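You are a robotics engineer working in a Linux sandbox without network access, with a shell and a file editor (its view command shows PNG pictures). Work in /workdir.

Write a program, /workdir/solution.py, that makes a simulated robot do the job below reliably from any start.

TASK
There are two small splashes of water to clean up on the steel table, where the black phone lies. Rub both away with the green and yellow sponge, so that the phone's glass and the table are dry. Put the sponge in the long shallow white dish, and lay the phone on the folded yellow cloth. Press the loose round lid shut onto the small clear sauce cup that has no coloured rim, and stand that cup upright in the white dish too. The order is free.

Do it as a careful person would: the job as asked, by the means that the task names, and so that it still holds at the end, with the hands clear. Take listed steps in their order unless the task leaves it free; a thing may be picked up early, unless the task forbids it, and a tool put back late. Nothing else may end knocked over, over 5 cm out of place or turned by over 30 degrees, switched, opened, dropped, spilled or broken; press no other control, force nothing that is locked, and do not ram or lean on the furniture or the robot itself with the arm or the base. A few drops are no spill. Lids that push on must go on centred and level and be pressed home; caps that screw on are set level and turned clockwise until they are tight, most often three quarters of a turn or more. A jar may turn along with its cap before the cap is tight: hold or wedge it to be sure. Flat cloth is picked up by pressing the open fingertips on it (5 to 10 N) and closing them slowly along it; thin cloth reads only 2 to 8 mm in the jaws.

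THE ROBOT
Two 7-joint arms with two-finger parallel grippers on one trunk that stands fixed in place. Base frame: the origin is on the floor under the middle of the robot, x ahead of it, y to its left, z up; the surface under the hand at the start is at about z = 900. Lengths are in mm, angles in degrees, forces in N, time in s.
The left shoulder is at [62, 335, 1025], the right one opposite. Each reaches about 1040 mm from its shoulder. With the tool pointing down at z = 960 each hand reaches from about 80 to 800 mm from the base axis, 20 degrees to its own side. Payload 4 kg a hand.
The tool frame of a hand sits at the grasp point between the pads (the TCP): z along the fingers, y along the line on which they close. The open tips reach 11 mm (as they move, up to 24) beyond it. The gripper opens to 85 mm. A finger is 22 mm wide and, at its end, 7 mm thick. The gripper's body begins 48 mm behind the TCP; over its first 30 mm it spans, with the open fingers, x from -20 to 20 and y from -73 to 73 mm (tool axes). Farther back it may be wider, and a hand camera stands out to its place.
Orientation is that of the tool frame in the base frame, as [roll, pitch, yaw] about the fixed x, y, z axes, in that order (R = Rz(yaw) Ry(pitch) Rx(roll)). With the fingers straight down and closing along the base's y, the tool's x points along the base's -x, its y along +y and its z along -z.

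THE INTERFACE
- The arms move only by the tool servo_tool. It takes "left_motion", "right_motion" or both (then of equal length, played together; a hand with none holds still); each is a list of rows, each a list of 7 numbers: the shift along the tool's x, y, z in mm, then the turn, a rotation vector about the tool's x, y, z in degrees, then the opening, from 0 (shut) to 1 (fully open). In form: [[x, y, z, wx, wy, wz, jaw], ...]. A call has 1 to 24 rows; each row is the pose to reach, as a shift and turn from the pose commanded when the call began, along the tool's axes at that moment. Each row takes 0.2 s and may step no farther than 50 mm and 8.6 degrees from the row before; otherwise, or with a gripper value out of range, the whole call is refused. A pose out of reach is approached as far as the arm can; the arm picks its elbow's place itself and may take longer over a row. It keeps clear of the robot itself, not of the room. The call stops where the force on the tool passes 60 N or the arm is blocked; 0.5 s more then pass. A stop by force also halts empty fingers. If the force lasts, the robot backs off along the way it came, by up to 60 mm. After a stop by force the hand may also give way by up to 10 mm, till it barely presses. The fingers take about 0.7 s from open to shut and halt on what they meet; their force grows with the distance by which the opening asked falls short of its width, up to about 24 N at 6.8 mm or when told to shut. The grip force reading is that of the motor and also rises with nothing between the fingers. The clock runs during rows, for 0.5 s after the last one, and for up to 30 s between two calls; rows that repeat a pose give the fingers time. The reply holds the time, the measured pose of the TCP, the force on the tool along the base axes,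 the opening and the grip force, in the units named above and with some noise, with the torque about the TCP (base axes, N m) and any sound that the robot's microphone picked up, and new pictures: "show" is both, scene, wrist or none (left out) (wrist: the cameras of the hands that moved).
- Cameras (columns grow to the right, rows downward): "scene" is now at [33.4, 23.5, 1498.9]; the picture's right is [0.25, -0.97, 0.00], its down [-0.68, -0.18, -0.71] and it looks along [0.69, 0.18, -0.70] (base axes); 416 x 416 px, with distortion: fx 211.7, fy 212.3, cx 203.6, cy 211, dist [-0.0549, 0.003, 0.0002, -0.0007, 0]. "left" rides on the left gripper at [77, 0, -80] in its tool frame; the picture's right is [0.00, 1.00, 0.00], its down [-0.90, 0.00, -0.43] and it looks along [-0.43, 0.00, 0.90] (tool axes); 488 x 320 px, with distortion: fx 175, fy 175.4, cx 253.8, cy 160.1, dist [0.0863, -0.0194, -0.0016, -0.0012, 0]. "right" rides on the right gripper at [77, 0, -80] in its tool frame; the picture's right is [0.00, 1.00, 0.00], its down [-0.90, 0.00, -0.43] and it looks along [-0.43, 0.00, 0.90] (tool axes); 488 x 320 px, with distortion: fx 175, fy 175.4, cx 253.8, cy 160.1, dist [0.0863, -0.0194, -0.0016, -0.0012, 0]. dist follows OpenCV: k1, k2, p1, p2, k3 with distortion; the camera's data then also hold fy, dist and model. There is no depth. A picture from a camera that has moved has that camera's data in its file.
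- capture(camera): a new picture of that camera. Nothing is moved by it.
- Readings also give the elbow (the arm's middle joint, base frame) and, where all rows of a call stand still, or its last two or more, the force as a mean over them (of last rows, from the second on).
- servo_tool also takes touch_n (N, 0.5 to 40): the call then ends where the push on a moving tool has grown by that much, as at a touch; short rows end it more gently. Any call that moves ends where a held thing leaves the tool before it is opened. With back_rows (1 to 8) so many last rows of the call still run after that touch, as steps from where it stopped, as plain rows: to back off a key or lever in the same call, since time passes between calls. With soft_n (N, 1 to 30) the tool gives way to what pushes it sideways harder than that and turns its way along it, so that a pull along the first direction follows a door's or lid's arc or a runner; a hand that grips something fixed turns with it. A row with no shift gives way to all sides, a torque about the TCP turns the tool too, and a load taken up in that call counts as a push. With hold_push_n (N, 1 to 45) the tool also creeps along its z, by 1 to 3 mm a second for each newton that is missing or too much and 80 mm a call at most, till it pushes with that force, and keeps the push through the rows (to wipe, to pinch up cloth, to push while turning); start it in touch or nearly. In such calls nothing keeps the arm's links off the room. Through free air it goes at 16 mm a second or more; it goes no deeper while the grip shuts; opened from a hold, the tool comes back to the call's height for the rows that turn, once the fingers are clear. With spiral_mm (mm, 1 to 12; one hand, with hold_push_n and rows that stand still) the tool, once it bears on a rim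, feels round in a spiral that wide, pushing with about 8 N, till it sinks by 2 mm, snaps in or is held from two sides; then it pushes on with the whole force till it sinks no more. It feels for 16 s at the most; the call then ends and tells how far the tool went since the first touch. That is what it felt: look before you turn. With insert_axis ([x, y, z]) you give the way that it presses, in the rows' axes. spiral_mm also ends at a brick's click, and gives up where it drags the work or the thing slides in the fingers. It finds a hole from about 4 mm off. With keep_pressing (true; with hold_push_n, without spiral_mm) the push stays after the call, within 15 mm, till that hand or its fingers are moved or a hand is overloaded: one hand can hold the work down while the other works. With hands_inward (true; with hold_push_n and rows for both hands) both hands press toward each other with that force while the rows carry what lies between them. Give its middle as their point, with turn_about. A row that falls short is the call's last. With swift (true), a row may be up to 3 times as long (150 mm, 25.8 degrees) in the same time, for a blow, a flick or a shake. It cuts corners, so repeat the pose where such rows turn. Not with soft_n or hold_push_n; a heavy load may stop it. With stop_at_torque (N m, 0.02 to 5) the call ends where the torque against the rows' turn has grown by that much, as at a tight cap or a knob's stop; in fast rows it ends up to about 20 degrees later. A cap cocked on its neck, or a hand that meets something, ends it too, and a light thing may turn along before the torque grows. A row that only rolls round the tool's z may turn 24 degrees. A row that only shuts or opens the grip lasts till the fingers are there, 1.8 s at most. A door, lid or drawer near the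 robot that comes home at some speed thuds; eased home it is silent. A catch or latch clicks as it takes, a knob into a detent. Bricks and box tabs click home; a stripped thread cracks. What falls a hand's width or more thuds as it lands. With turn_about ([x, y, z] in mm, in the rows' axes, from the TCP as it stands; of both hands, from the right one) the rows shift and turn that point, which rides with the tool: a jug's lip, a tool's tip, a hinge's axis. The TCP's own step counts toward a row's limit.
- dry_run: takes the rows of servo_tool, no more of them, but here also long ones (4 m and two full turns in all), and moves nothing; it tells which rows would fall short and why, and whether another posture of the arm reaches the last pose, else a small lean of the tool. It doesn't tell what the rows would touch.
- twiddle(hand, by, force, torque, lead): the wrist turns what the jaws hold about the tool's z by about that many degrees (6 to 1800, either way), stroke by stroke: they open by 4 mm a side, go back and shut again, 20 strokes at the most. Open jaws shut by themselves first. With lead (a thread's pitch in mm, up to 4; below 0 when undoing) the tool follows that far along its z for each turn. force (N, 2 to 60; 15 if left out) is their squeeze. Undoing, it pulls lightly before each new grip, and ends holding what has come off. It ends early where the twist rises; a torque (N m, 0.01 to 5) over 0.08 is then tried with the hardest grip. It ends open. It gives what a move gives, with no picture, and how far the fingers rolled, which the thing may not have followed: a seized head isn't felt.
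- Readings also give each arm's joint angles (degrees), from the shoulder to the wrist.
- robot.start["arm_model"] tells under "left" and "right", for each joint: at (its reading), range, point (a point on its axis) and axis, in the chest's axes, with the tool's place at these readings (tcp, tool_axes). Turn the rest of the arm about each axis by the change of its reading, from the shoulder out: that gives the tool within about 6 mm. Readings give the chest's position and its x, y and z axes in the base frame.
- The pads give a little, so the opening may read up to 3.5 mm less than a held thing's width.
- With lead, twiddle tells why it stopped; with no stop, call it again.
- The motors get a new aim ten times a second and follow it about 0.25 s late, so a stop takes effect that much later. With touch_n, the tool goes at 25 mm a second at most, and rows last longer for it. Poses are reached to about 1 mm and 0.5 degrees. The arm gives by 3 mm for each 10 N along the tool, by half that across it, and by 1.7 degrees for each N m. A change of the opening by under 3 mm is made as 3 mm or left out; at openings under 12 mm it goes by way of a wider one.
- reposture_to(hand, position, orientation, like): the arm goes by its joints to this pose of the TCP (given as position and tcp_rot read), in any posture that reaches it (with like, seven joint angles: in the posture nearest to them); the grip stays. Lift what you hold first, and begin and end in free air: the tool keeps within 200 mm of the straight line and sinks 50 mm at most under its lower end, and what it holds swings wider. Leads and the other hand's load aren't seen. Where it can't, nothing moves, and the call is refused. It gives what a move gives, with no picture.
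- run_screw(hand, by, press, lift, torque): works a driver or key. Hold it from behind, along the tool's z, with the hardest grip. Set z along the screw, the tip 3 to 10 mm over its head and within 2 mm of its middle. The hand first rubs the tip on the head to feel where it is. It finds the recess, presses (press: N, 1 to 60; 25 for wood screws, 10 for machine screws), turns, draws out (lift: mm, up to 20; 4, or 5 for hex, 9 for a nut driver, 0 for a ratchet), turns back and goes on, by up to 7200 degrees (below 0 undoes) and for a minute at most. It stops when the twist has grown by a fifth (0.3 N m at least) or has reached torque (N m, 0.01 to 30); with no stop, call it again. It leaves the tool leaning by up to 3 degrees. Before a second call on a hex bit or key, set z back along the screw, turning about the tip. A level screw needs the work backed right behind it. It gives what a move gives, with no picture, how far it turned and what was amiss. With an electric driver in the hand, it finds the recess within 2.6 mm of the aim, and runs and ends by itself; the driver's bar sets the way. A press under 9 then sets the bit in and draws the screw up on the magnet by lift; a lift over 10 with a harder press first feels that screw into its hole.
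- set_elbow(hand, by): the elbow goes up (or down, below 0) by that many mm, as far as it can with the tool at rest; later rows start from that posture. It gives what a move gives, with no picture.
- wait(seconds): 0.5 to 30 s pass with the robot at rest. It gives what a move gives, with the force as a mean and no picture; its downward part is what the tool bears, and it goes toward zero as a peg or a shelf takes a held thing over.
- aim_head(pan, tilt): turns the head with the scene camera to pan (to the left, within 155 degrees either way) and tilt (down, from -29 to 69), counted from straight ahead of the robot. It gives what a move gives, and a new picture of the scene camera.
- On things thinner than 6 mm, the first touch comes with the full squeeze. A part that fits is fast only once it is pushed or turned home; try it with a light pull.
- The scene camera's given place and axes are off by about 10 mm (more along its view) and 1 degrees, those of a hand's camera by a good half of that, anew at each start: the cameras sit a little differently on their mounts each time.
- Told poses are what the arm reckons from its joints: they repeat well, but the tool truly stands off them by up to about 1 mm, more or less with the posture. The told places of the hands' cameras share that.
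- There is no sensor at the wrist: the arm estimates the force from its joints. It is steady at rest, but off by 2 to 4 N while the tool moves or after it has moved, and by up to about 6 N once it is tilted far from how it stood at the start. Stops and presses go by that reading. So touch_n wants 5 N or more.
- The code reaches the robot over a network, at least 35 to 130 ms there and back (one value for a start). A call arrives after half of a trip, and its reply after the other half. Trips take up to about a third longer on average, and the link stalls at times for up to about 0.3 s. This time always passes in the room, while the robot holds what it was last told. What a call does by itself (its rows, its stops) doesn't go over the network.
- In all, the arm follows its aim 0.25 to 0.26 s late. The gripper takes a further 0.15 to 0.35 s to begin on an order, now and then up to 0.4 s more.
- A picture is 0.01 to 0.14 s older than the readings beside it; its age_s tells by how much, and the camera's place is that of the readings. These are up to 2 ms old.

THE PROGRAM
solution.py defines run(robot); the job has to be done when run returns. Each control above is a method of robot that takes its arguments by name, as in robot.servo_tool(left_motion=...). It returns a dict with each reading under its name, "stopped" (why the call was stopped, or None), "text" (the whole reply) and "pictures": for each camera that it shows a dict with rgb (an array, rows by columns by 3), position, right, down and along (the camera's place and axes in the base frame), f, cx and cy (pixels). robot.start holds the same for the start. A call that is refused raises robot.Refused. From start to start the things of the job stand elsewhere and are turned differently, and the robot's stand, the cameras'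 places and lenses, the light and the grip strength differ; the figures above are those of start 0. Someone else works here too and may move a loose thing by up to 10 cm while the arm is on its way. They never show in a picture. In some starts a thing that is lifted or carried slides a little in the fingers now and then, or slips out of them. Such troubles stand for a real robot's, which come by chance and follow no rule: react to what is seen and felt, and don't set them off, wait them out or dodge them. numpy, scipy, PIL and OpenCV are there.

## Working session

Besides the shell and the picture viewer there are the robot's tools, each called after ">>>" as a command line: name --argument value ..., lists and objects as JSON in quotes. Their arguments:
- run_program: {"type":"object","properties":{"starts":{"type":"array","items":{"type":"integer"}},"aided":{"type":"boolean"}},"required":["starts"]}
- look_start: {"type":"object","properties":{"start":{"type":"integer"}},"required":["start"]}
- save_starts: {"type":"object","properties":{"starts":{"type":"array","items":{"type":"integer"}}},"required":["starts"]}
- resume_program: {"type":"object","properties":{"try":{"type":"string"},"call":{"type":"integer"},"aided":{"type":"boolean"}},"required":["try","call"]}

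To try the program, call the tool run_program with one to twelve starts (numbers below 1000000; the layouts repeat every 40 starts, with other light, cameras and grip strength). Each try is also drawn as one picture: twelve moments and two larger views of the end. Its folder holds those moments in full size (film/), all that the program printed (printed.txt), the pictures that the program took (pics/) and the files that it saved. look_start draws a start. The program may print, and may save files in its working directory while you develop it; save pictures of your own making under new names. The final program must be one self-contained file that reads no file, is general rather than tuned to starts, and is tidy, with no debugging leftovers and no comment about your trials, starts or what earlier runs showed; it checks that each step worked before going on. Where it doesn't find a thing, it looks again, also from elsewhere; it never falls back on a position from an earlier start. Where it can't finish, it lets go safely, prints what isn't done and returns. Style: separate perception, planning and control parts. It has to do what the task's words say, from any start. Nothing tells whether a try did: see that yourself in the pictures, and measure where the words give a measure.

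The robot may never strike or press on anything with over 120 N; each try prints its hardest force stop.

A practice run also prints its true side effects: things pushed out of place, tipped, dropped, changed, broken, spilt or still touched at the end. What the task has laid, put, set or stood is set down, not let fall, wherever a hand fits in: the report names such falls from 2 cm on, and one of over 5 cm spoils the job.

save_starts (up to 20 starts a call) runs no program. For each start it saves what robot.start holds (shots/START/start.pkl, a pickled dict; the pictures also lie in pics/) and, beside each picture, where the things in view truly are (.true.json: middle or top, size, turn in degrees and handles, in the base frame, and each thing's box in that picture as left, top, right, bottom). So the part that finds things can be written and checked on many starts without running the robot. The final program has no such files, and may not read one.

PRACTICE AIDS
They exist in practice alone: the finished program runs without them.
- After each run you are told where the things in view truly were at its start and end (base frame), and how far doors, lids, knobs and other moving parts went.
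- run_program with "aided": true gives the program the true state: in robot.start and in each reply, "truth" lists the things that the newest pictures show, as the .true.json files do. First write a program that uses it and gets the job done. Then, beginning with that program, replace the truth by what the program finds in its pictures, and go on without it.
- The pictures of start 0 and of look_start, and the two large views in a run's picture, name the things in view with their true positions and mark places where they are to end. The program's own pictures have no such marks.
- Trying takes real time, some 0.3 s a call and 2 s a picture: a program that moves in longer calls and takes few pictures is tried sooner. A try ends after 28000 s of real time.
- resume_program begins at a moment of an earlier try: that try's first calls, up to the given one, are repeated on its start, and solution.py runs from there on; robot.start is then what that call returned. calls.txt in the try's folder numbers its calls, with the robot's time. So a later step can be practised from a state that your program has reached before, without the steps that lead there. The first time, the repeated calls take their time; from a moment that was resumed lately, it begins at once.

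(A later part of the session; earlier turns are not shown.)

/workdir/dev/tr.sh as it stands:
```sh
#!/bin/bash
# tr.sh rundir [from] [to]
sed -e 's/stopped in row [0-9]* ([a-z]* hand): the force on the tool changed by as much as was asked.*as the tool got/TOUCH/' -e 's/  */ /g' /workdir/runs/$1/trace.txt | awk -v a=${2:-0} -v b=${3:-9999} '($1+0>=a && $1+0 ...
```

>>> run_program --starts '[18,19,20,21,23,24,25,26]' --aided true

```text
start 18: the program ran to its end; ended at 342 s after 195 calls; force stops 0; side effects: none; picture: runs/021_start18/film.png
truly, at the start (base frame, mm): sponge middle [484.0, -33.0, 916.0]; ladle rest top [479.0, 237.0, 904.0], turned -10.0 degrees; sauce cup middle [646.0, -68.0, 920.0], turned -88.0 degrees; ladle rest middle [479.0, 237.0, 912.0], turned -10.0 degrees; mobile phone middle [750.0, -194.0, 904.0], turned -64.0 degrees; folded cleaning cloth middle [681.0, 148.0, 910.0], turned 12.0 degrees; lid side flap middle [590.0, -332.0, 933.0], turned to 15.7 degrees (shut 104.0, open 0.0); lid side flap middle [824.0, 275.0, 1016.0], turned to -0.0 degrees (shut 101.0, open 0.0); rice meal box middle [735.0, 395.0, 929.0], turned -88.0 degrees; box lid middle [565.0, -444.0, 916.0], turned to 7.8 degrees (shut 98.0, open 0.0)
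truly, at the end (base frame, mm): sponge middle [466.0, 182.0, 920.0]; ladle rest top [479.0, 237.0, 904.0], turned -10.0 degrees; sauce cup middle [490.0, 294.0, 924.0], turned -68.0 degrees; ladle rest middle [479.0, 237.0, 912.0], turned -10.0 degrees; mobile phone middle [676.0, 144.0, 925.0], turned -46.0 degrees; folded cleaning cloth middle [681.0, 148.0, 910.0], turned 12.0 degrees; box lid middle [479.0, -618.0, 961.0], turned to 98.4 degrees (shut 98.0, open 0.0); fried-chicken box middle [508.0, -606.0, 959.0], turned -67.0 degrees; sauce cup lid middle [490.0, 294.0, 942.0], turned -70.0 degrees; box lid middle [565.0, -444.0, 916.0], turned to 7.8 degrees (shut 98.0, open 0.0); lid side flap middle [550.0, -559.0, 908.0], turned to 1.3 degrees (shut 104.0, open 0.0); box lid middle [588.0, -492.0, 916.0], turned to 9.8 degrees (shut 98.0, open 0.0); fried-chicken box middle [649.0, -465.0, 987.0], turned 80.0 degrees; fried-chicken box middle [654.0, -550.0, 982.0], turned 54.0 degrees; lid side flap middle [590.0, -332.0, 933.0], turned to 15.7 degrees (shut 104.0, open 0.0)
truly, parts that move: lid side flap turns from 104 (shut) to 0 (open) degrees: 15.7 at the start, 15.7 to 15.7 on the way, 15.7 at the end; lid side flap turns from 101 (shut) to 0 (open) degrees: -0 at the start, -0 to -0 on the way, -0 at the end; box lid turns from 98 (shut) to 0 (open) degrees: 7.8 at the start, 1.5 to 7.8 on the way, 1.5 at the end; lid side flap turns from 104 (shut) to 0 (open) degrees: 15.7 at the start, 1.3 to 15.7 on the way, 15.7 at the end; box lid turns from 98 (shut) to 0 (open) degrees: 98.4 at the start, 98.4 to 98.4 on the way, 98.4 at the end; box lid turns from 98 (shut) to 0 (open) degrees: 7.8 at the start, 7.8 to 7.8 on the way, 7.8 at the end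; box lid turns from 98 (shut) to 0 (open) degrees: 9.8 at the start, 9.8 to 9.8 on the way, 9.8 at the end; lid side flap turns from 104 (shut) to 0 (open) degrees: 1.3 at the start, 1.3 to 1.3 on the way, 1.3 at the end

start 19: the program ran to its end; ended at 349 s after 196 calls; force stops 0; side effects: none; picture: runs/021_start19/film.png
truly, at the start (base frame, mm): sponge middle [416.0, -29.0, 916.0]; ladle rest top [420.0, 186.0, 904.0], turned 173.0 degrees; sauce cup middle [557.0, -55.0, 920.0], turned -3.0 degrees; ladle rest middle [420.0, 186.0, 912.0], turned 173.0 degrees; mobile phone middle [700.0, -244.0, 904.0], turned -64.0 degrees; folded cleaning cloth middle [655.0, 104.0, 910.0], turned 100.0 degrees; lid side flap middle [540.0, -382.0, 933.0], turned to 15.7 degrees (shut 104.0, open 0.0); lid side flap middle [774.0, 225.0, 1016.0], turned to -0.0 degrees (shut 101.0, open 0.0); box lid middle [515.0, -494.0, 916.0], turned to 7.8 degrees (shut 98.0, open 0.0); rice meal box middle [685.0, 345.0, 929.0], turned -88.0 degrees; fried-chicken box middle [599.0, -515.0, 987.0], turned 80.0 degrees; sauce cup lid middle [730.0, -70.0, 905.0], turned -90.0 degrees; box lid middle [771.0, 348.0, 1025.0], turned to -8.0 degrees (shut 97.0, open 0.0); box lid middle [538.0, -542.0, 916.0], turned to 9.8 degrees (shut 98.0, open 0.0); crumpled wrapper middle [792.0, -325.0, 911.0], turned -90.0 degrees
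truly, at the end (base frame, mm): sponge middle [407.0, 129.0, 920.0]; ladle rest top [420.0, 186.0, 904.0], turned 173.0 degrees; sauce cup middle [428.0, 244.0, 924.0], turned 35.0 degrees; ladle rest middle [420.0, 186.0, 912.0], turned 173.0 degrees; mobile phone middle [649.0, 98.0, 925.0], turned -55.0 degrees; folded cleaning cloth middle [655.0, 104.0, 910.0], turned 100.0 degrees; box lid middle [429.0, -668.0, 961.0], turned to 98.4 degrees (shut 98.0, open 0.0); fried-chicken box middle [458.0, -656.0, 959.0], turned -67.0 degrees; box lid middle [515.0, -494.0, 916.0], turned to 7.8 degrees (shut 98.0, open 0.0); fried-chicken box middle [599.0, -515.0, 987.0], turned 80.0 degrees; lid side flap middle [540.0, -382.0, 933.0], turned to 15.7 degrees (shut 104.0, open 0.0); box lid middle [538.0, -542.0, 916.0], turned to 9.8 degrees (shut 98.0, open 0.0); lid side flap middle [500.0, -609.0, 908.0], turned to 1.3 degrees (shut 104.0, open 0.0); lid side flap middle [475.0, -639.0, 903.0], turned to 3.6 degrees (shut 104.0, open 0.0); sauce cup lid middle [428.0, 244.0, 942.0], turned -36.0 degrees; fried-chicken box middle [604.0, -600.0, 982.0], turned 54.0 degrees
truly, parts that move: lid side flap turns from 104 (shut) to 0 (open) degrees: 15.7 at the start, 15.7 to 15.7 on the way, 15.7 at the end; lid side flap turns from 101 (shut) to 0 (open) degrees: -0 at the start, -0 to -0 on the way, -0 at the end; box lid turns from 98 (shut) to 0 (open) degrees: 7.8 at the start, 7.8 to 7.8 on the way, 7.8 at the end; box lid turns from 97 (shut) to 0 (open) degrees: -8 at the start, -8 to -8 on the way, -8 at the end; box lid turns from 98 (shut) to 0 (open) degrees: 9.8 at the start, 9.8 to 9.8 on the way, 9.8 at the end; corner tab turns from 89 (shut) to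 0 (open) degrees: 0 at the start, 0 to 0 on the way, 0 at the end; corner tab turns from 88 (shut) to 0 (open) degrees: 0 at the start, 0 to 0 on the way, 0 at the end; lid side flap turns from 101 (shut) to 0 (open) degrees: -0 at the start, -0 to -0 on the way, -0 at the end

start 20: the program ran to its end; ended at 359 s after 200 calls; force stops 0; side effects: none; picture: runs/021_start20/film.png
truly, at the start (base frame, mm): sponge middle [476.0, 7.0, 916.0]; ladle rest top [509.0, 398.0, 904.0], turned 136.0 degrees; sauce cup middle [653.0, -103.0, 920.0], turned -51.0 degrees; ladle rest middle [509.0, 398.0, 912.0], turned 136.0 degrees; mobile phone middle [750.0, -244.0, 904.0], turned -64.0 degrees; folded cleaning cloth middle [748.0, 102.0, 910.0], turned 17.0 degrees; lid side flap middle [590.0, -382.0, 933.0], turned to 15.7 degrees (shut 104.0, open 0.0); box lid middle [566.0, -494.0, 916.0], turned to 7.8 degrees (shut 98.0, open 0.0); fried-chicken box middle [649.0, -515.0, 987.0], turned 80.0 degrees; box lid middle [589.0, -541.0, 916.0], turned to 9.8 degrees (shut 98.0, open 0.0); sauce cup lid middle [780.0, -70.0, 905.0], turned -90.0 degrees
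truly, at the end (base frame, mm): sponge middle [466.0, 353.0, 920.0]; ladle rest top [509.0, 398.0, 904.0], turned 136.0 degrees; sauce cup middle [549.0, 438.0, 924.0], turned -64.0 degrees; ladle rest middle [509.0, 398.0, 912.0], turned 136.0 degrees; mobile phone middle [743.0, 98.0, 925.0], turned -58.0 degrees; folded cleaning cloth middle [748.0, 102.0, 910.0], turned 17.0 degrees; box lid middle [479.0, -668.0, 961.0], turned to 98.4 degrees (shut 98.0, open 0.0); sauce cup lid middle [549.0, 438.0, 942.0], turned -103.0 degrees; fried-chicken box middle [508.0, -656.0, 959.0], turned -67.0 degrees; box lid middle [566.0, -494.0, 916.0], turned to 7.8 degrees (shut 98.0, open 0.0); lid side flap middle [590.0, -382.0, 933.0], turned to 15.7 degrees (shut 104.0, open 0.0); fried-chicken box middle [649.0, -515.0, 987.0], turned 80.0 degrees; corner tab middle [668.0, 519.0, 901.0], turned to 0.0 degrees (shut 88.0, open 0.0); corner tab middle [670.0, 506.0, 901.0], turned to 0.0 degrees (shut 89.0, open 0.0)
truly, parts that move: lid side flap turns from 104 (shut) to 0 (open) degrees: 15.7 at the start, 15.7 to 15.7 on the way, 15.7 at the end; box lid turns from 98 (shut) to 0 (open) degrees: 7.8 at the start, 7.8 to 7.8 on the way, 7.8 at the end; box lid turns from 98 (shut) to 0 (open) degrees: 9.8 at the start, 9.8 to 9.8 on the way, 9.8 at the end; corner tab turns from 88 (shut) to 0 (open) degrees: 0 at the start, 0 to 0 on the way, 0 at the end; corner tab turns from 89 (shut) to 0 (open) degrees: 0 at the start, 0 to 0 on the way, 0 at the end; lid side flap turns from 104 (shut) to 0 (open) degrees: 15.7 at the start, 15.7 to 15.7 on the way, 15.7 at the end; lid side flap turns from 104 (shut) to 0 (open) degrees: 1.3 at the start, 1.3 to 1.3 on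 the way, 1.3 at the end; lid side flap turns from 104 (shut) to 0 (open) degrees: 3.6 at the start, 3.6 to 3.6 on the way, 3.6 at the end

start 21: the program ran to its end; ended at 468 s after 255 calls; force stops 0; side effects: none; picture: runs/021_start21/film.png
truly, at the start (base frame, mm): sponge middle [481.0, 16.0, 916.0]; ladle rest top [500.0, 250.0, 904.0], turned 0.0 degrees; sauce cup middle [631.0, -2.0, 920.0], turned -50.0 degrees; ladle rest middle [500.0, 250.0, 912.0], turned 0.0 degrees; mobile phone middle [750.0, -144.0, 904.0], turned -64.0 degrees; folded cleaning cloth middle [691.0, 199.0, 910.0], turned -85.0 degrees; lid side flap middle [590.0, -282.0, 933.0], turned to 15.7 degrees (shut 104.0, open 0.0); box lid middle [565.0, -394.0, 916.0], turned to 7.8 degrees (shut 98.0, open 0.0); lid side flap middle [824.0, 325.0, 1016.0], turned to -0.0 degrees (shut 101.0, open 0.0); rice meal box middle [735.0, 445.0, 929.0], turned -88.0 degrees
truly, at the end (base frame, mm): sponge middle [495.0, 191.0, 920.0]; ladle rest top [500.0, 250.0, 904.0], turned 0.0 degrees; sauce cup middle [501.0, 308.0, 924.0], turned -21.0 degrees; ladle rest middle [500.0, 250.0, 912.0], turned 0.0 degrees; mobile phone middle [692.0, 200.0, 925.0], turned -54.0 degrees; folded cleaning cloth middle [691.0, 199.0, 910.0], turned -85.0 degrees; box lid middle [479.0, -568.0, 961.0], turned to 98.4 degrees (shut 98.0, open 0.0); fried-chicken box middle [508.0, -556.0, 959.0], turned -67.0 degrees; sauce cup lid middle [501.0, 308.0, 942.0], turned -76.0 degrees; lid side flap middle [550.0, -509.0, 908.0], turned to 1.3 degrees (shut 104.0, open 0.0); box lid middle [565.0, -394.0, 916.0], turned to 7.8 degrees (shut 98.0, open 0.0); box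 lid middle [588.0, -442.0, 916.0], turned to 9.8 degrees (shut 98.0, open 0.0); fried-chicken box middle [654.0, -500.0, 982.0], turned 54.0 degrees; fried-chicken box middle [649.0, -415.0, 987.0], turned 80.0 degrees; lid side flap middle [590.0, -282.0, 933.0], turned to 15.7 degrees (shut 104.0, open 0.0)
truly, parts that move: lid side flap turns from 104 (shut) to 0 (open) degrees: 15.7 at the start, 15.7 to 15.7 on the way, 15.7 at the end; box lid turns from 98 (shut) to 0 (open) degrees: 7.8 at the start, 1.5 to 98.4 on the way, 1.5 at the end; lid side flap turns from 101 (shut) to 0 (open) degrees: -0 at the start, -0 to -0 on the way, -0 at the end; lid side flap turns from 104 (shut) to 0 (open) degrees: 15.7 at the start, 15.7 to 15.7 on the way, 15.7 at the end; box lid turns from 98 (shut) to 0 (open) degrees: 98.4 at the start, 98.4 to 98.4 on the way, 98.4 at the end; box lid turns from 98 (shut) to 0 (open) degrees: 7.8 at the start, 7.8 to 7.8 on the way, 7.8 at the end; lid side flap turns from 104 (shut) to 0 (open) degrees: 1.3 at the start, 1.3 to 1.3 on the way, 1.3 at the end; box lid turns from 98 (shut) to 0 (open) degrees: 9.8 at the start, 9.8 to 9.8 on the way, 9.8 at the end
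Trouble: the right arm did not arrive (stopped in row 4 (right hand): the held thing left the tool; the commanded pose is now the measured one).

start 23: the program ran to its end; ended at 366 s after 201 calls; force stops 0; side effects: none; picture: runs/021_start23/film.png
truly, at the start (base frame, mm): sponge middle [434.0, 35.0, 916.0]; ladle rest top [492.0, 322.0, 904.0], turned -21.0 degrees; sauce cup middle [604.0, 12.0, 920.0], turned -178.0 degrees; ladle rest middle [492.0, 322.0, 912.0], turned -21.0 degrees; mobile phone middle [750.0, -144.0, 904.0], turned -64.0 degrees; folded cleaning cloth middle [746.0, 203.0, 910.0], turned 101.0 degrees; lid side flap middle [590.0, -282.0, 933.0], turned to 15.7 degrees (shut 104.0, open 0.0); box lid middle [565.0, -394.0, 916.0], turned to 7.8 degrees (shut 98.0, open 0.0); fried-chicken box middle [649.0, -415.0, 987.0], turned 80.0 degrees; box lid middle [588.0, -442.0, 916.0], turned to 9.8 degrees (shut 98.0, open 0.0); sauce cup lid middle [780.0, 30.0, 905.0], turned -90.0 degrees; lid side flap middle [824.0, 325.0, 1016.0], turned to -0.0 degrees (shut 101.0, open 0.0)
truly, at the end (base frame, mm): sponge middle [477.0, 282.0, 920.0]; ladle rest top [492.0, 322.0, 904.0], turned -21.0 degrees; sauce cup middle [515.0, 377.0, 924.0], turned -138.0 degrees; ladle rest middle [492.0, 322.0, 912.0], turned -21.0 degrees; mobile phone middle [741.0, 199.0, 925.0], turned -47.0 degrees; folded cleaning cloth middle [746.0, 203.0, 910.0], turned 101.0 degrees; box lid middle [479.0, -568.0, 961.0], turned to 98.4 degrees (shut 98.0, open 0.0); fried-chicken box middle [508.0, -556.0, 959.0], turned -67.0 degrees; sauce cup lid middle [515.0, 377.0, 942.0], turned -47.0 degrees; lid side flap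 middle [550.0, -509.0, 908.0], turned to 1.3 degrees (shut 104.0, open 0.0); box lid middle [565.0, -394.0, 916.0], turned to 7.8 degrees (shut 98.0, open 0.0); box lid middle [588.0, -442.0, 916.0], turned to 9.8 degrees (shut 98.0, open 0.0); fried-chicken box middle [654.0, -500.0, 982.0], turned 54.0 degrees; fried-chicken box middle [649.0, -415.0, 987.0], turned 80.0 degrees; lid side flap middle [590.0, -282.0, 933.0], turned to 15.7 degrees (shut 104.0, open 0.0)
truly, parts that move: lid side flap turns from 104 (shut) to 0 (open) degrees: 15.7 at the start, 15.7 to 15.7 on the way, 15.7 at the end; box lid turns from 98 (shut) to 0 (open) degrees: 7.8 at the start, 7.8 to 7.8 on the way, 7.8 at the end; box lid turns from 98 (shut) to 0 (open) degrees: 9.8 at the start, 9.8 to 9.8 on the way, 9.8 at the end; lid side flap turns from 101 (shut) to 0 (open) degrees: -0 at the start, -0 to -0 on the way, -0 at the end; lid side flap turns from 104 (shut) to 0 (open) degrees: 15.7 at the start, 1.3 to 15.7 on the way, 15.7 at the end; box lid turns from 98 (shut) to 0 (open) degrees: 98.4 at the start, 98.4 to 98.4 on the way, 98.4 at the end; lid side flap turns from 104 (shut) to 0 (open) degrees: 1.3 at the start, 1.3 to 1.3 on the way, 1.3 at the end; lid side flap turns from 104 (shut) to 0 (open) degrees: 3.6 at the start, 3.6 to 3.6 on the way, 3.6 at the end

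start 24: the program ran to its end; ended at 349 s after 194 calls; force stops 0; side effects: none; picture: runs/021_start24/film.png
truly, at the start (base frame, mm): sponge middle [411.0, -57.0, 916.0]; ladle rest top [471.0, 273.0, 904.0], turned 12.0 degrees; sauce cup middle [588.0, -54.0, 920.0], turned 53.0 degrees; ladle rest middle [471.0, 273.0, 912.0], turned 12.0 degrees; mobile phone middle [700.0, -244.0, 904.0], turned -64.0 degrees; folded cleaning cloth middle [680.0, 105.0, 910.0], turned -90.0 degrees; lid side flap middle [774.0, 225.0, 1016.0], turned to -0.0 degrees (shut 101.0, open 0.0); rice meal box middle [685.0, 345.0, 929.0], turned -88.0 degrees; box lid middle [771.0, 348.0, 1025.0], turned to -8.0 degrees (shut 97.0, open 0.0); lid side flap middle [540.0, -382.0, 933.0], turned to 15.7 degrees (shut 104.0, open 0.0); sauce cup lid middle [730.0, -70.0, 905.0], turned -90.0 degrees
truly, at the end (base frame, mm): sponge middle [478.0, 216.0, 920.0]; ladle rest top [471.0, 273.0, 904.0], turned 12.0 degrees; sauce cup middle [460.0, 331.0, 924.0], turned 95.0 degrees; ladle rest middle [471.0, 273.0, 912.0], turned 12.0 degrees; mobile phone middle [686.0, 99.0, 925.0], turned -62.0 degrees; folded cleaning cloth middle [680.0, 105.0, 910.0], turned -90.0 degrees; box lid middle [429.0, -668.0, 961.0], turned to 98.4 degrees (shut 98.0, open 0.0); fried-chicken box middle [458.0, -656.0, 959.0], turned -67.0 degrees; sauce cup lid middle [460.0, 331.0, 942.0], turned -32.0 degrees; box lid middle [515.0, -494.0, 916.0], turned to 7.8 degrees (shut 98.0, open 0.0); fried-chicken box middle [599.0, -515.0, 987.0], turned 80.0 degrees; lid side flap middle [540.0, -382.0, 933.0], turned to 15.7 degrees (shut 104.0, open 0.0); box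 lid middle [538.0, -542.0, 916.0], turned to 9.8 degrees (shut 98.0, open 0.0); lid side flap middle [500.0, -609.0, 908.0], turned to 1.3 degrees (shut 104.0, open 0.0); lid side flap middle [475.0, -639.0, 903.0], turned to 3.6 degrees (shut 104.0, open 0.0); fried-chicken box middle [604.0, -600.0, 982.0], turned 54.0 degrees
truly, parts that move: lid side flap turns from 101 (shut) to 0 (open) degrees: -0 at the start, -0 to -0 on the way, -0 at the end; box lid turns from 97 (shut) to 0 (open) degrees: -8 at the start, -8 to -8 on the way, -8 at the end; lid side flap turns from 104 (shut) to 0 (open) degrees: 15.7 at the start, 15.7 to 15.7 on the way, 15.7 at the end; corner tab turns from 89 (shut) to 0 (open) degrees: 0 at the start, 0 to 0 on the way, 0 at the end; corner tab turns from 88 (shut) to 0 (open) degrees: 0 at the start, 0 to 0 on the way, 0 at the end; lid side flap turns from 101 (shut) to 0 (open) degrees: -0 at the start, -0 to -0 on the way, -0 at the end; lid side flap turns from 104 (shut) to 0 (open) degrees: 15.7 at the start, 15.7 to 15.7 on the way, 15.7 at the end; front wall panel turns from 83 (shut) to 0 (open) degrees: 0 at the start, 0 to 0 on the way, 0 at the end

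start 25: the program ran to its end; ended at 356 s after 198 calls; force stops 0; side effects: none; picture: runs/021_start25/film.png
truly, at the start (base frame, mm): sponge middle [459.0, 149.0, 916.0]; ladle rest top [505.0, 387.0, 904.0], turned -67.0 degrees; sauce cup middle [651.0, -39.0, 920.0], turned 50.0 degrees; ladle rest middle [505.0, 387.0, 912.0], turned -67.0 degrees; mobile phone middle [750.0, -194.0, 904.0], turned -64.0 degrees; folded cleaning cloth middle [730.0, 155.0, 910.0], turned -90.0 degrees; lid side flap middle [590.0, -332.0, 933.0], turned to 15.7 degrees (shut 104.0, open 0.0)
truly, at the end (base frame, mm): sponge middle [449.0, 361.0, 920.0]; ladle rest top [505.0, 387.0, 904.0], turned -67.0 degrees; sauce cup middle [571.0, 413.0, 924.0], turned 132.0 degrees; ladle rest middle [505.0, 387.0, 912.0], turned -67.0 degrees; mobile phone middle [724.0, 152.0, 925.0], turned -58.0 degrees; folded cleaning cloth middle [730.0, 155.0, 910.0], turned -90.0 degrees; box lid middle [479.0, -618.0, 961.0], turned to 98.4 degrees (shut 98.0, open 0.0); fried-chicken box middle [508.0, -606.0, 959.0], turned -67.0 degrees; sauce cup lid middle [571.0, 413.0, 942.0], turned -11.0 degrees; box lid middle [565.0, -444.0, 916.0], turned to 7.8 degrees (shut 98.0, open 0.0); lid side flap middle [550.0, -559.0, 908.0], turned to 1.3 degrees (shut 104.0, open 0.0); box lid middle [588.0, -492.0, 916.0], turned to 9.8 degrees (shut 98.0, open 0.0); fried-chicken box middle [649.0, -465.0, 987.0], turned 80.0 degrees; fried-chicken box middle [654.0, -550.0, 982.0], turned 54.0 degrees; lid side flap middle [590.0, -332.0, 933.0], turned to 15.7 degrees (shut 104.0, open 0.0)
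truly, parts that move: lid side flap turns from 104 (shut) to 0 (open) degrees: 15.7 at the start, 1.3 to 15.7 on the way, 1.3 at the end; box lid turns from 98 (shut) to 0 (open) degrees: 7.8 at the start, 7.8 to 7.8 on the way, 7.8 at the end; lid side flap turns from 104 (shut) to 0 (open) degrees: 15.7 at the start, 15.7 to 15.7 on the way, 15.7 at the end; box lid turns from 98 (shut) to 0 (open) degrees: 9.8 at the start, 9.8 to 9.8 on the way, 9.8 at the end; lid side flap turns from 104 (shut) to 0 (open) degrees: 1.3 at the start, 1.3 to 1.3 on the way, 1.3 at the end; lid side flap turns from 104 (shut) to 0 (open) degrees: 3.6 at the start, 3.6 to 3.6 on the way, 3.6 at the end; corner tab turns from 89 (shut) to 0 (open) degrees: 0 at the start, 0 to 0 on the way, 0 at the end; lid side flap turns from 101 (shut) to 0 (open) degrees: -0 at the start, -0 to -0 on the way, -0 at the end

start 26: the program ran to its end; ended at 429 s after 238 calls; force stops 0; side effects: none; picture: runs/021_start26/film.png
truly, at the start (base frame, mm): sponge middle [434.0, 73.0, 916.0]; ladle rest top [437.0, 332.0, 904.0], turned -1.0 degrees; sauce cup middle [575.0, 55.0, 920.0], turned -89.0 degrees; ladle rest middle [437.0, 332.0, 912.0], turned -1.0 degrees; mobile phone middle [750.0, -144.0, 904.0], turned -64.0 degrees; folded cleaning cloth middle [730.0, 205.0, 910.0], turned -90.0 degrees; lid side flap middle [590.0, -282.0, 933.0], turned to 15.7 degrees (shut 104.0, open 0.0); box lid middle [565.0, -394.0, 916.0], turned to 7.8 degrees (shut 98.0, open 0.0); fried-chicken box middle [649.0, -415.0, 987.0], turned 80.0 degrees; box lid middle [588.0, -442.0, 916.0], turned to 9.8 degrees (shut 98.0, open 0.0); sauce cup lid middle [780.0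, 30.0, 905.0], turned -90.0 degrees; lid side flap middle [824.0, 325.0, 1016.0], turned to -0.0 degrees (shut 101.0, open 0.0)
truly, at the end (base frame, mm): sponge middle [435.0, 273.0, 920.0]; ladle rest top [437.0, 332.0, 904.0], turned -1.0 degrees; sauce cup middle [440.0, 390.0, 924.0], turned -58.0 degrees; ladle rest middle [437.0, 332.0, 912.0], turned -1.0 degrees; mobile phone middle [735.0, 202.0, 925.0], turned -49.0 degrees; folded cleaning cloth middle [730.0, 205.0, 910.0], turned -90.0 degrees; box lid middle [479.0, -568.0, 961.0], turned to 98.4 degrees (shut 98.0, open 0.0); sauce cup lid middle [440.0, 390.0, 942.0], turned -42.0 degrees; fried-chicken box middle [508.0, -556.0, 959.0], turned -67.0 degrees; lid side flap middle [550.0, -509.0, 908.0], turned to 1.3 degrees (shut 104.0, open 0.0); box lid middle [565.0, -394.0, 916.0], turned to 7.8 degrees (shut 98.0, open 0.0); box lid middle [588.0, -442.0, 916.0], turned to 9.8 degrees (shut 98.0, open 0.0); fried-chicken box middle [654.0, -500.0, 982.0], turned 54.0 degrees; fried-chicken box middle [649.0, -415.0, 987.0], turned 80.0 degrees; lid side flap middle [590.0, -282.0, 933.0], turned to 15.7 degrees (shut 104.0, open 0.0)
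truly, parts that move: lid side flap turns from 104 (shut) to 0 (open) degrees: 15.7 at the start, 15.7 to 15.7 on the way, 15.7 at the end; box lid turns from 98 (shut) to 0 (open) degrees: 7.8 at the start, 7.8 to 7.8 on the way, 7.8 at the end; box lid turns from 98 (shut) to 0 (open) degrees: 9.8 at the start, 9.8 to 9.8 on the way, 9.8 at the end; lid side flap turns from 101 (shut) to 0 (open) degrees: -0 at the start, -0 to -0 on the way, -0 at the end; lid side flap turns from 104 (shut) to 0 (open) degrees: 15.7 at the start, 1.3 to 15.7 on the way, 15.7 at the end; box lid turns from 98 (shut) to 0 (open) degrees: 98.4 at the start, 98.4 to 98.4 on the way, 98.4 at the end; lid side flap turns from 104 (shut) to 0 (open) degrees: 1.3 at the start, 1.3 to 1.3 on the way, 1.3 at the end; lid side flap turns from 104 (shut) to 0 (open) degrees: 3.6 at the start, 3.6 to 3.6 on the way, 3.6 at the end
Trouble: the left arm did not arrive (stopped in row 5 (left hand): the held thing left the tool; the commanded pose is now the measured one).
```

```bash
cd /workdir; cat dev/ctx.sh; dev/ctx.sh 021_start21 8 30 | cut -c1-220; echo ======; dev/ctx.sh 021_start26 8 30 | cut -c1-220; grep -h "wetness" runs/021_*/trace.txt | awk '{print $(NF-1),$NF}' | tr '\n' ';'
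```

```text
#!/bin/bash
# ctx.sh run before after : the trace around each trouble
for n in $(grep '!!' /workdir/runs/$1/trace.txt | awk '{print $1}'); do /workdir/dev/tr.sh $1 $((n-${2:-8})) $((n+${3:-1})) 135; echo ---; done
171 324.4 match -> phone [ 751.1 -144.3] yaw 26 base 900.0 s=0.95 err [ 1.1 -0.3] z 904.0 tilt 0
173 325.4 match -> phone [ 750.9 -144.5] yaw 26 base 900.0 s=0.95 err [ 0.9 -0.5] z 904.0 tilt 0
173 325.4 line_up -> right lean 36.0 heading 26 stretch 556
174 327.9 . r [ 746.2 -146.5 925.2] F [-0.6 -2.7 2.9] w 85.2 
175 329.2 . r [ 750.1 -145.1 918.8] F [-1.8 -1.6 2.9] w 85.2 
178 332.3 . r [ 750.4 -144.8 952.9] F [ 0.1 -1. 0.1] w 60.5 stopped in row 4 (right hand): the held thing left the tool; the commanded 
178 332.3 !! Trouble('the right arm did not arrive (stopped in row 4 (right hand): the held thing left the tool; the commanded pose is 
178 332.3 take_stock
178 332.3 let_go
202 369.2 match -> cloth [689.8 200.9] yaw 7 base 900.0 s=0.91 err [-1.2 1.9] z 910.0 tilt 0
202 369.2 match -> dish [501.2 250.3] yaw 90 base 900.0 s=0.87 err [1.2 0.3] z 912.0 tilt 0
202 369.2 match -> sponge [495.7 191.8] yaw -1 base 904.0 s=0.85 err [0.7 0.8] z 920.0 tilt None
202 369.2 match -> phone [ 753.5 -144.9] yaw 27 base 900.0 s=0.89 err [1.5 0.1] z 904.0 tilt 0
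202 369.2 match -> shut cup [501.9 310.1] yaw 0 base 904.0 s=0.64 err [0.9 2.1] z 942.0 tilt 0
202 369.2 match -> lid [497. 309.8] yaw 0 base 904.0 s=0.42 err [-4. 1.8] z 942.0 tilt 0
202 369.2 match -> cup [645.8 248.6] yaw 0 base 920.0 s=0.28 err [144.8 -59.4] z 924.0 tilt 0
202 369.2 inspect shut cup
205 403.1 match -> shut cup [503.2 310.2] yaw -0 base 904.0 s=0.70 err [2.2 2.2] z 942.0 tilt 0
205 403.1 stow_phone
205 403.1 check_dry splash
---
======
 42 108.2 match -> lid [779.4 30.7] yaw -0 base 900.0 s=0.78 err [-0.6 0.7] z 905.0 tilt 0
 42 108.2 line_up -> left lean 26.0 heading -30 stretch 669
 43 110.8 . l [777.6 32. 924.3] F [ 1.5 -1.2 1.2] w 85.3 
 44 112.1 . l [780.6 30.7 917.4] F [-0.2 -0.9 2.1] w 85.3 
 47 115.1 truth moved sauce cup lid [781.0, 31.0, 905.0] -> [781.0, 30.0, 939.0] 0
 48 115.1 see_hold -> off [2.8 3.1] turn 0.0 w 77.5 lid [784.7 31.3] yaw -30 base 935.1 s=1.00 err [3.7 1.3] z 940.0 tilt 0
 48 115.1 fit_lid
 48 115.1 bring cup 
 49 116.2 truth moved sauce cup lid [781.0, 30.0, 940.0] -> [781.0, 30.0, 953.0] 1
 50 117.6 truth moved sauce cup lid [781.0, 30.0, 953.0] -> [743.0, 55.0, 905.0] 0
 50 117.6 . l [694.4 106. 965.5] F [ 0. -0.8 -0.9] w 70.7 stopped in row 5 (left hand): the held thing left the tool; the commanded pos
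 50 117.6 !! Trouble('the left arm did not arrive (stopped in row 5 (left hand): the held thing left the tool; the commanded pose is no
 50 117.6 take_stock
 50 117.6 let_go
 73 151.1 match -> cloth [727.9 202.8] yaw -0 base 900.0 s=0.91 err [-2.1 -2.2] z 910.0 tilt 0
 73 151.1 match -> dish [439.9 330.3] yaw 89 base 900.0 s=0.82 err [ 2.9 -1.7] z 912.0 tilt 0
 73 151.1 match -> sponge [434.3 73.5] yaw 27 base 900.0 s=0.89 err [0.3 0.5] z 916.0 tilt None
 73 151.1 match -> phone [ 751.3 -144.2] yaw 26 base 900.0 s=0.90 err [ 1.3 -0.2] z 904.0 tilt 0
 73 151.1 match -> shut cup [734.2 56.8] yaw 0 base 900.0 s=0.52 err [-8.8 1.8] z 905.0 tilt 0
 73 151.1 match -> lid [743.9 55.9] yaw -0 base 900.0 s=0.75 err [0.9 0.9] z 905.0 tilt 0
 73 151.1 match -> cup [587.4 122.1] yaw 0 base 900.0 s=0.63 err [0.4 1.1] z 920.0 tilt 0
 73 151.1 inspect lid
 76 184.5 match -> lid [742.8 56. ] yaw -0 base 900.0 s=0.75 err [-0.2 1. ] z 905.0 tilt 0
 76 184.5 inspect cup
 78 187.5 match -> cup [586.8 121.8] yaw -0 base 900.0 s=0.71 err [-0.2 0.8] z 920.0 tilt 0
 78 187.5 shut_cup
 78 187.5 pick lid 
 80 191.0 match -> lid [742.4 55.6] yaw 0 base 900.0 s=0.76 err [-0.6 0.6] z 905.0 tilt 0
---
splash 0.38;phone 0.44;splash 0.23;phone 0.06;splash 0.13;phone 0.37;splash 0.21;phone 0.13;splash 0.24;phone 0.17;splash 0.41;phone 0.27;splash 0.23;phone 0.25;splash 0.32;phone 0.00;splash 0.37;phone 0.00;
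```

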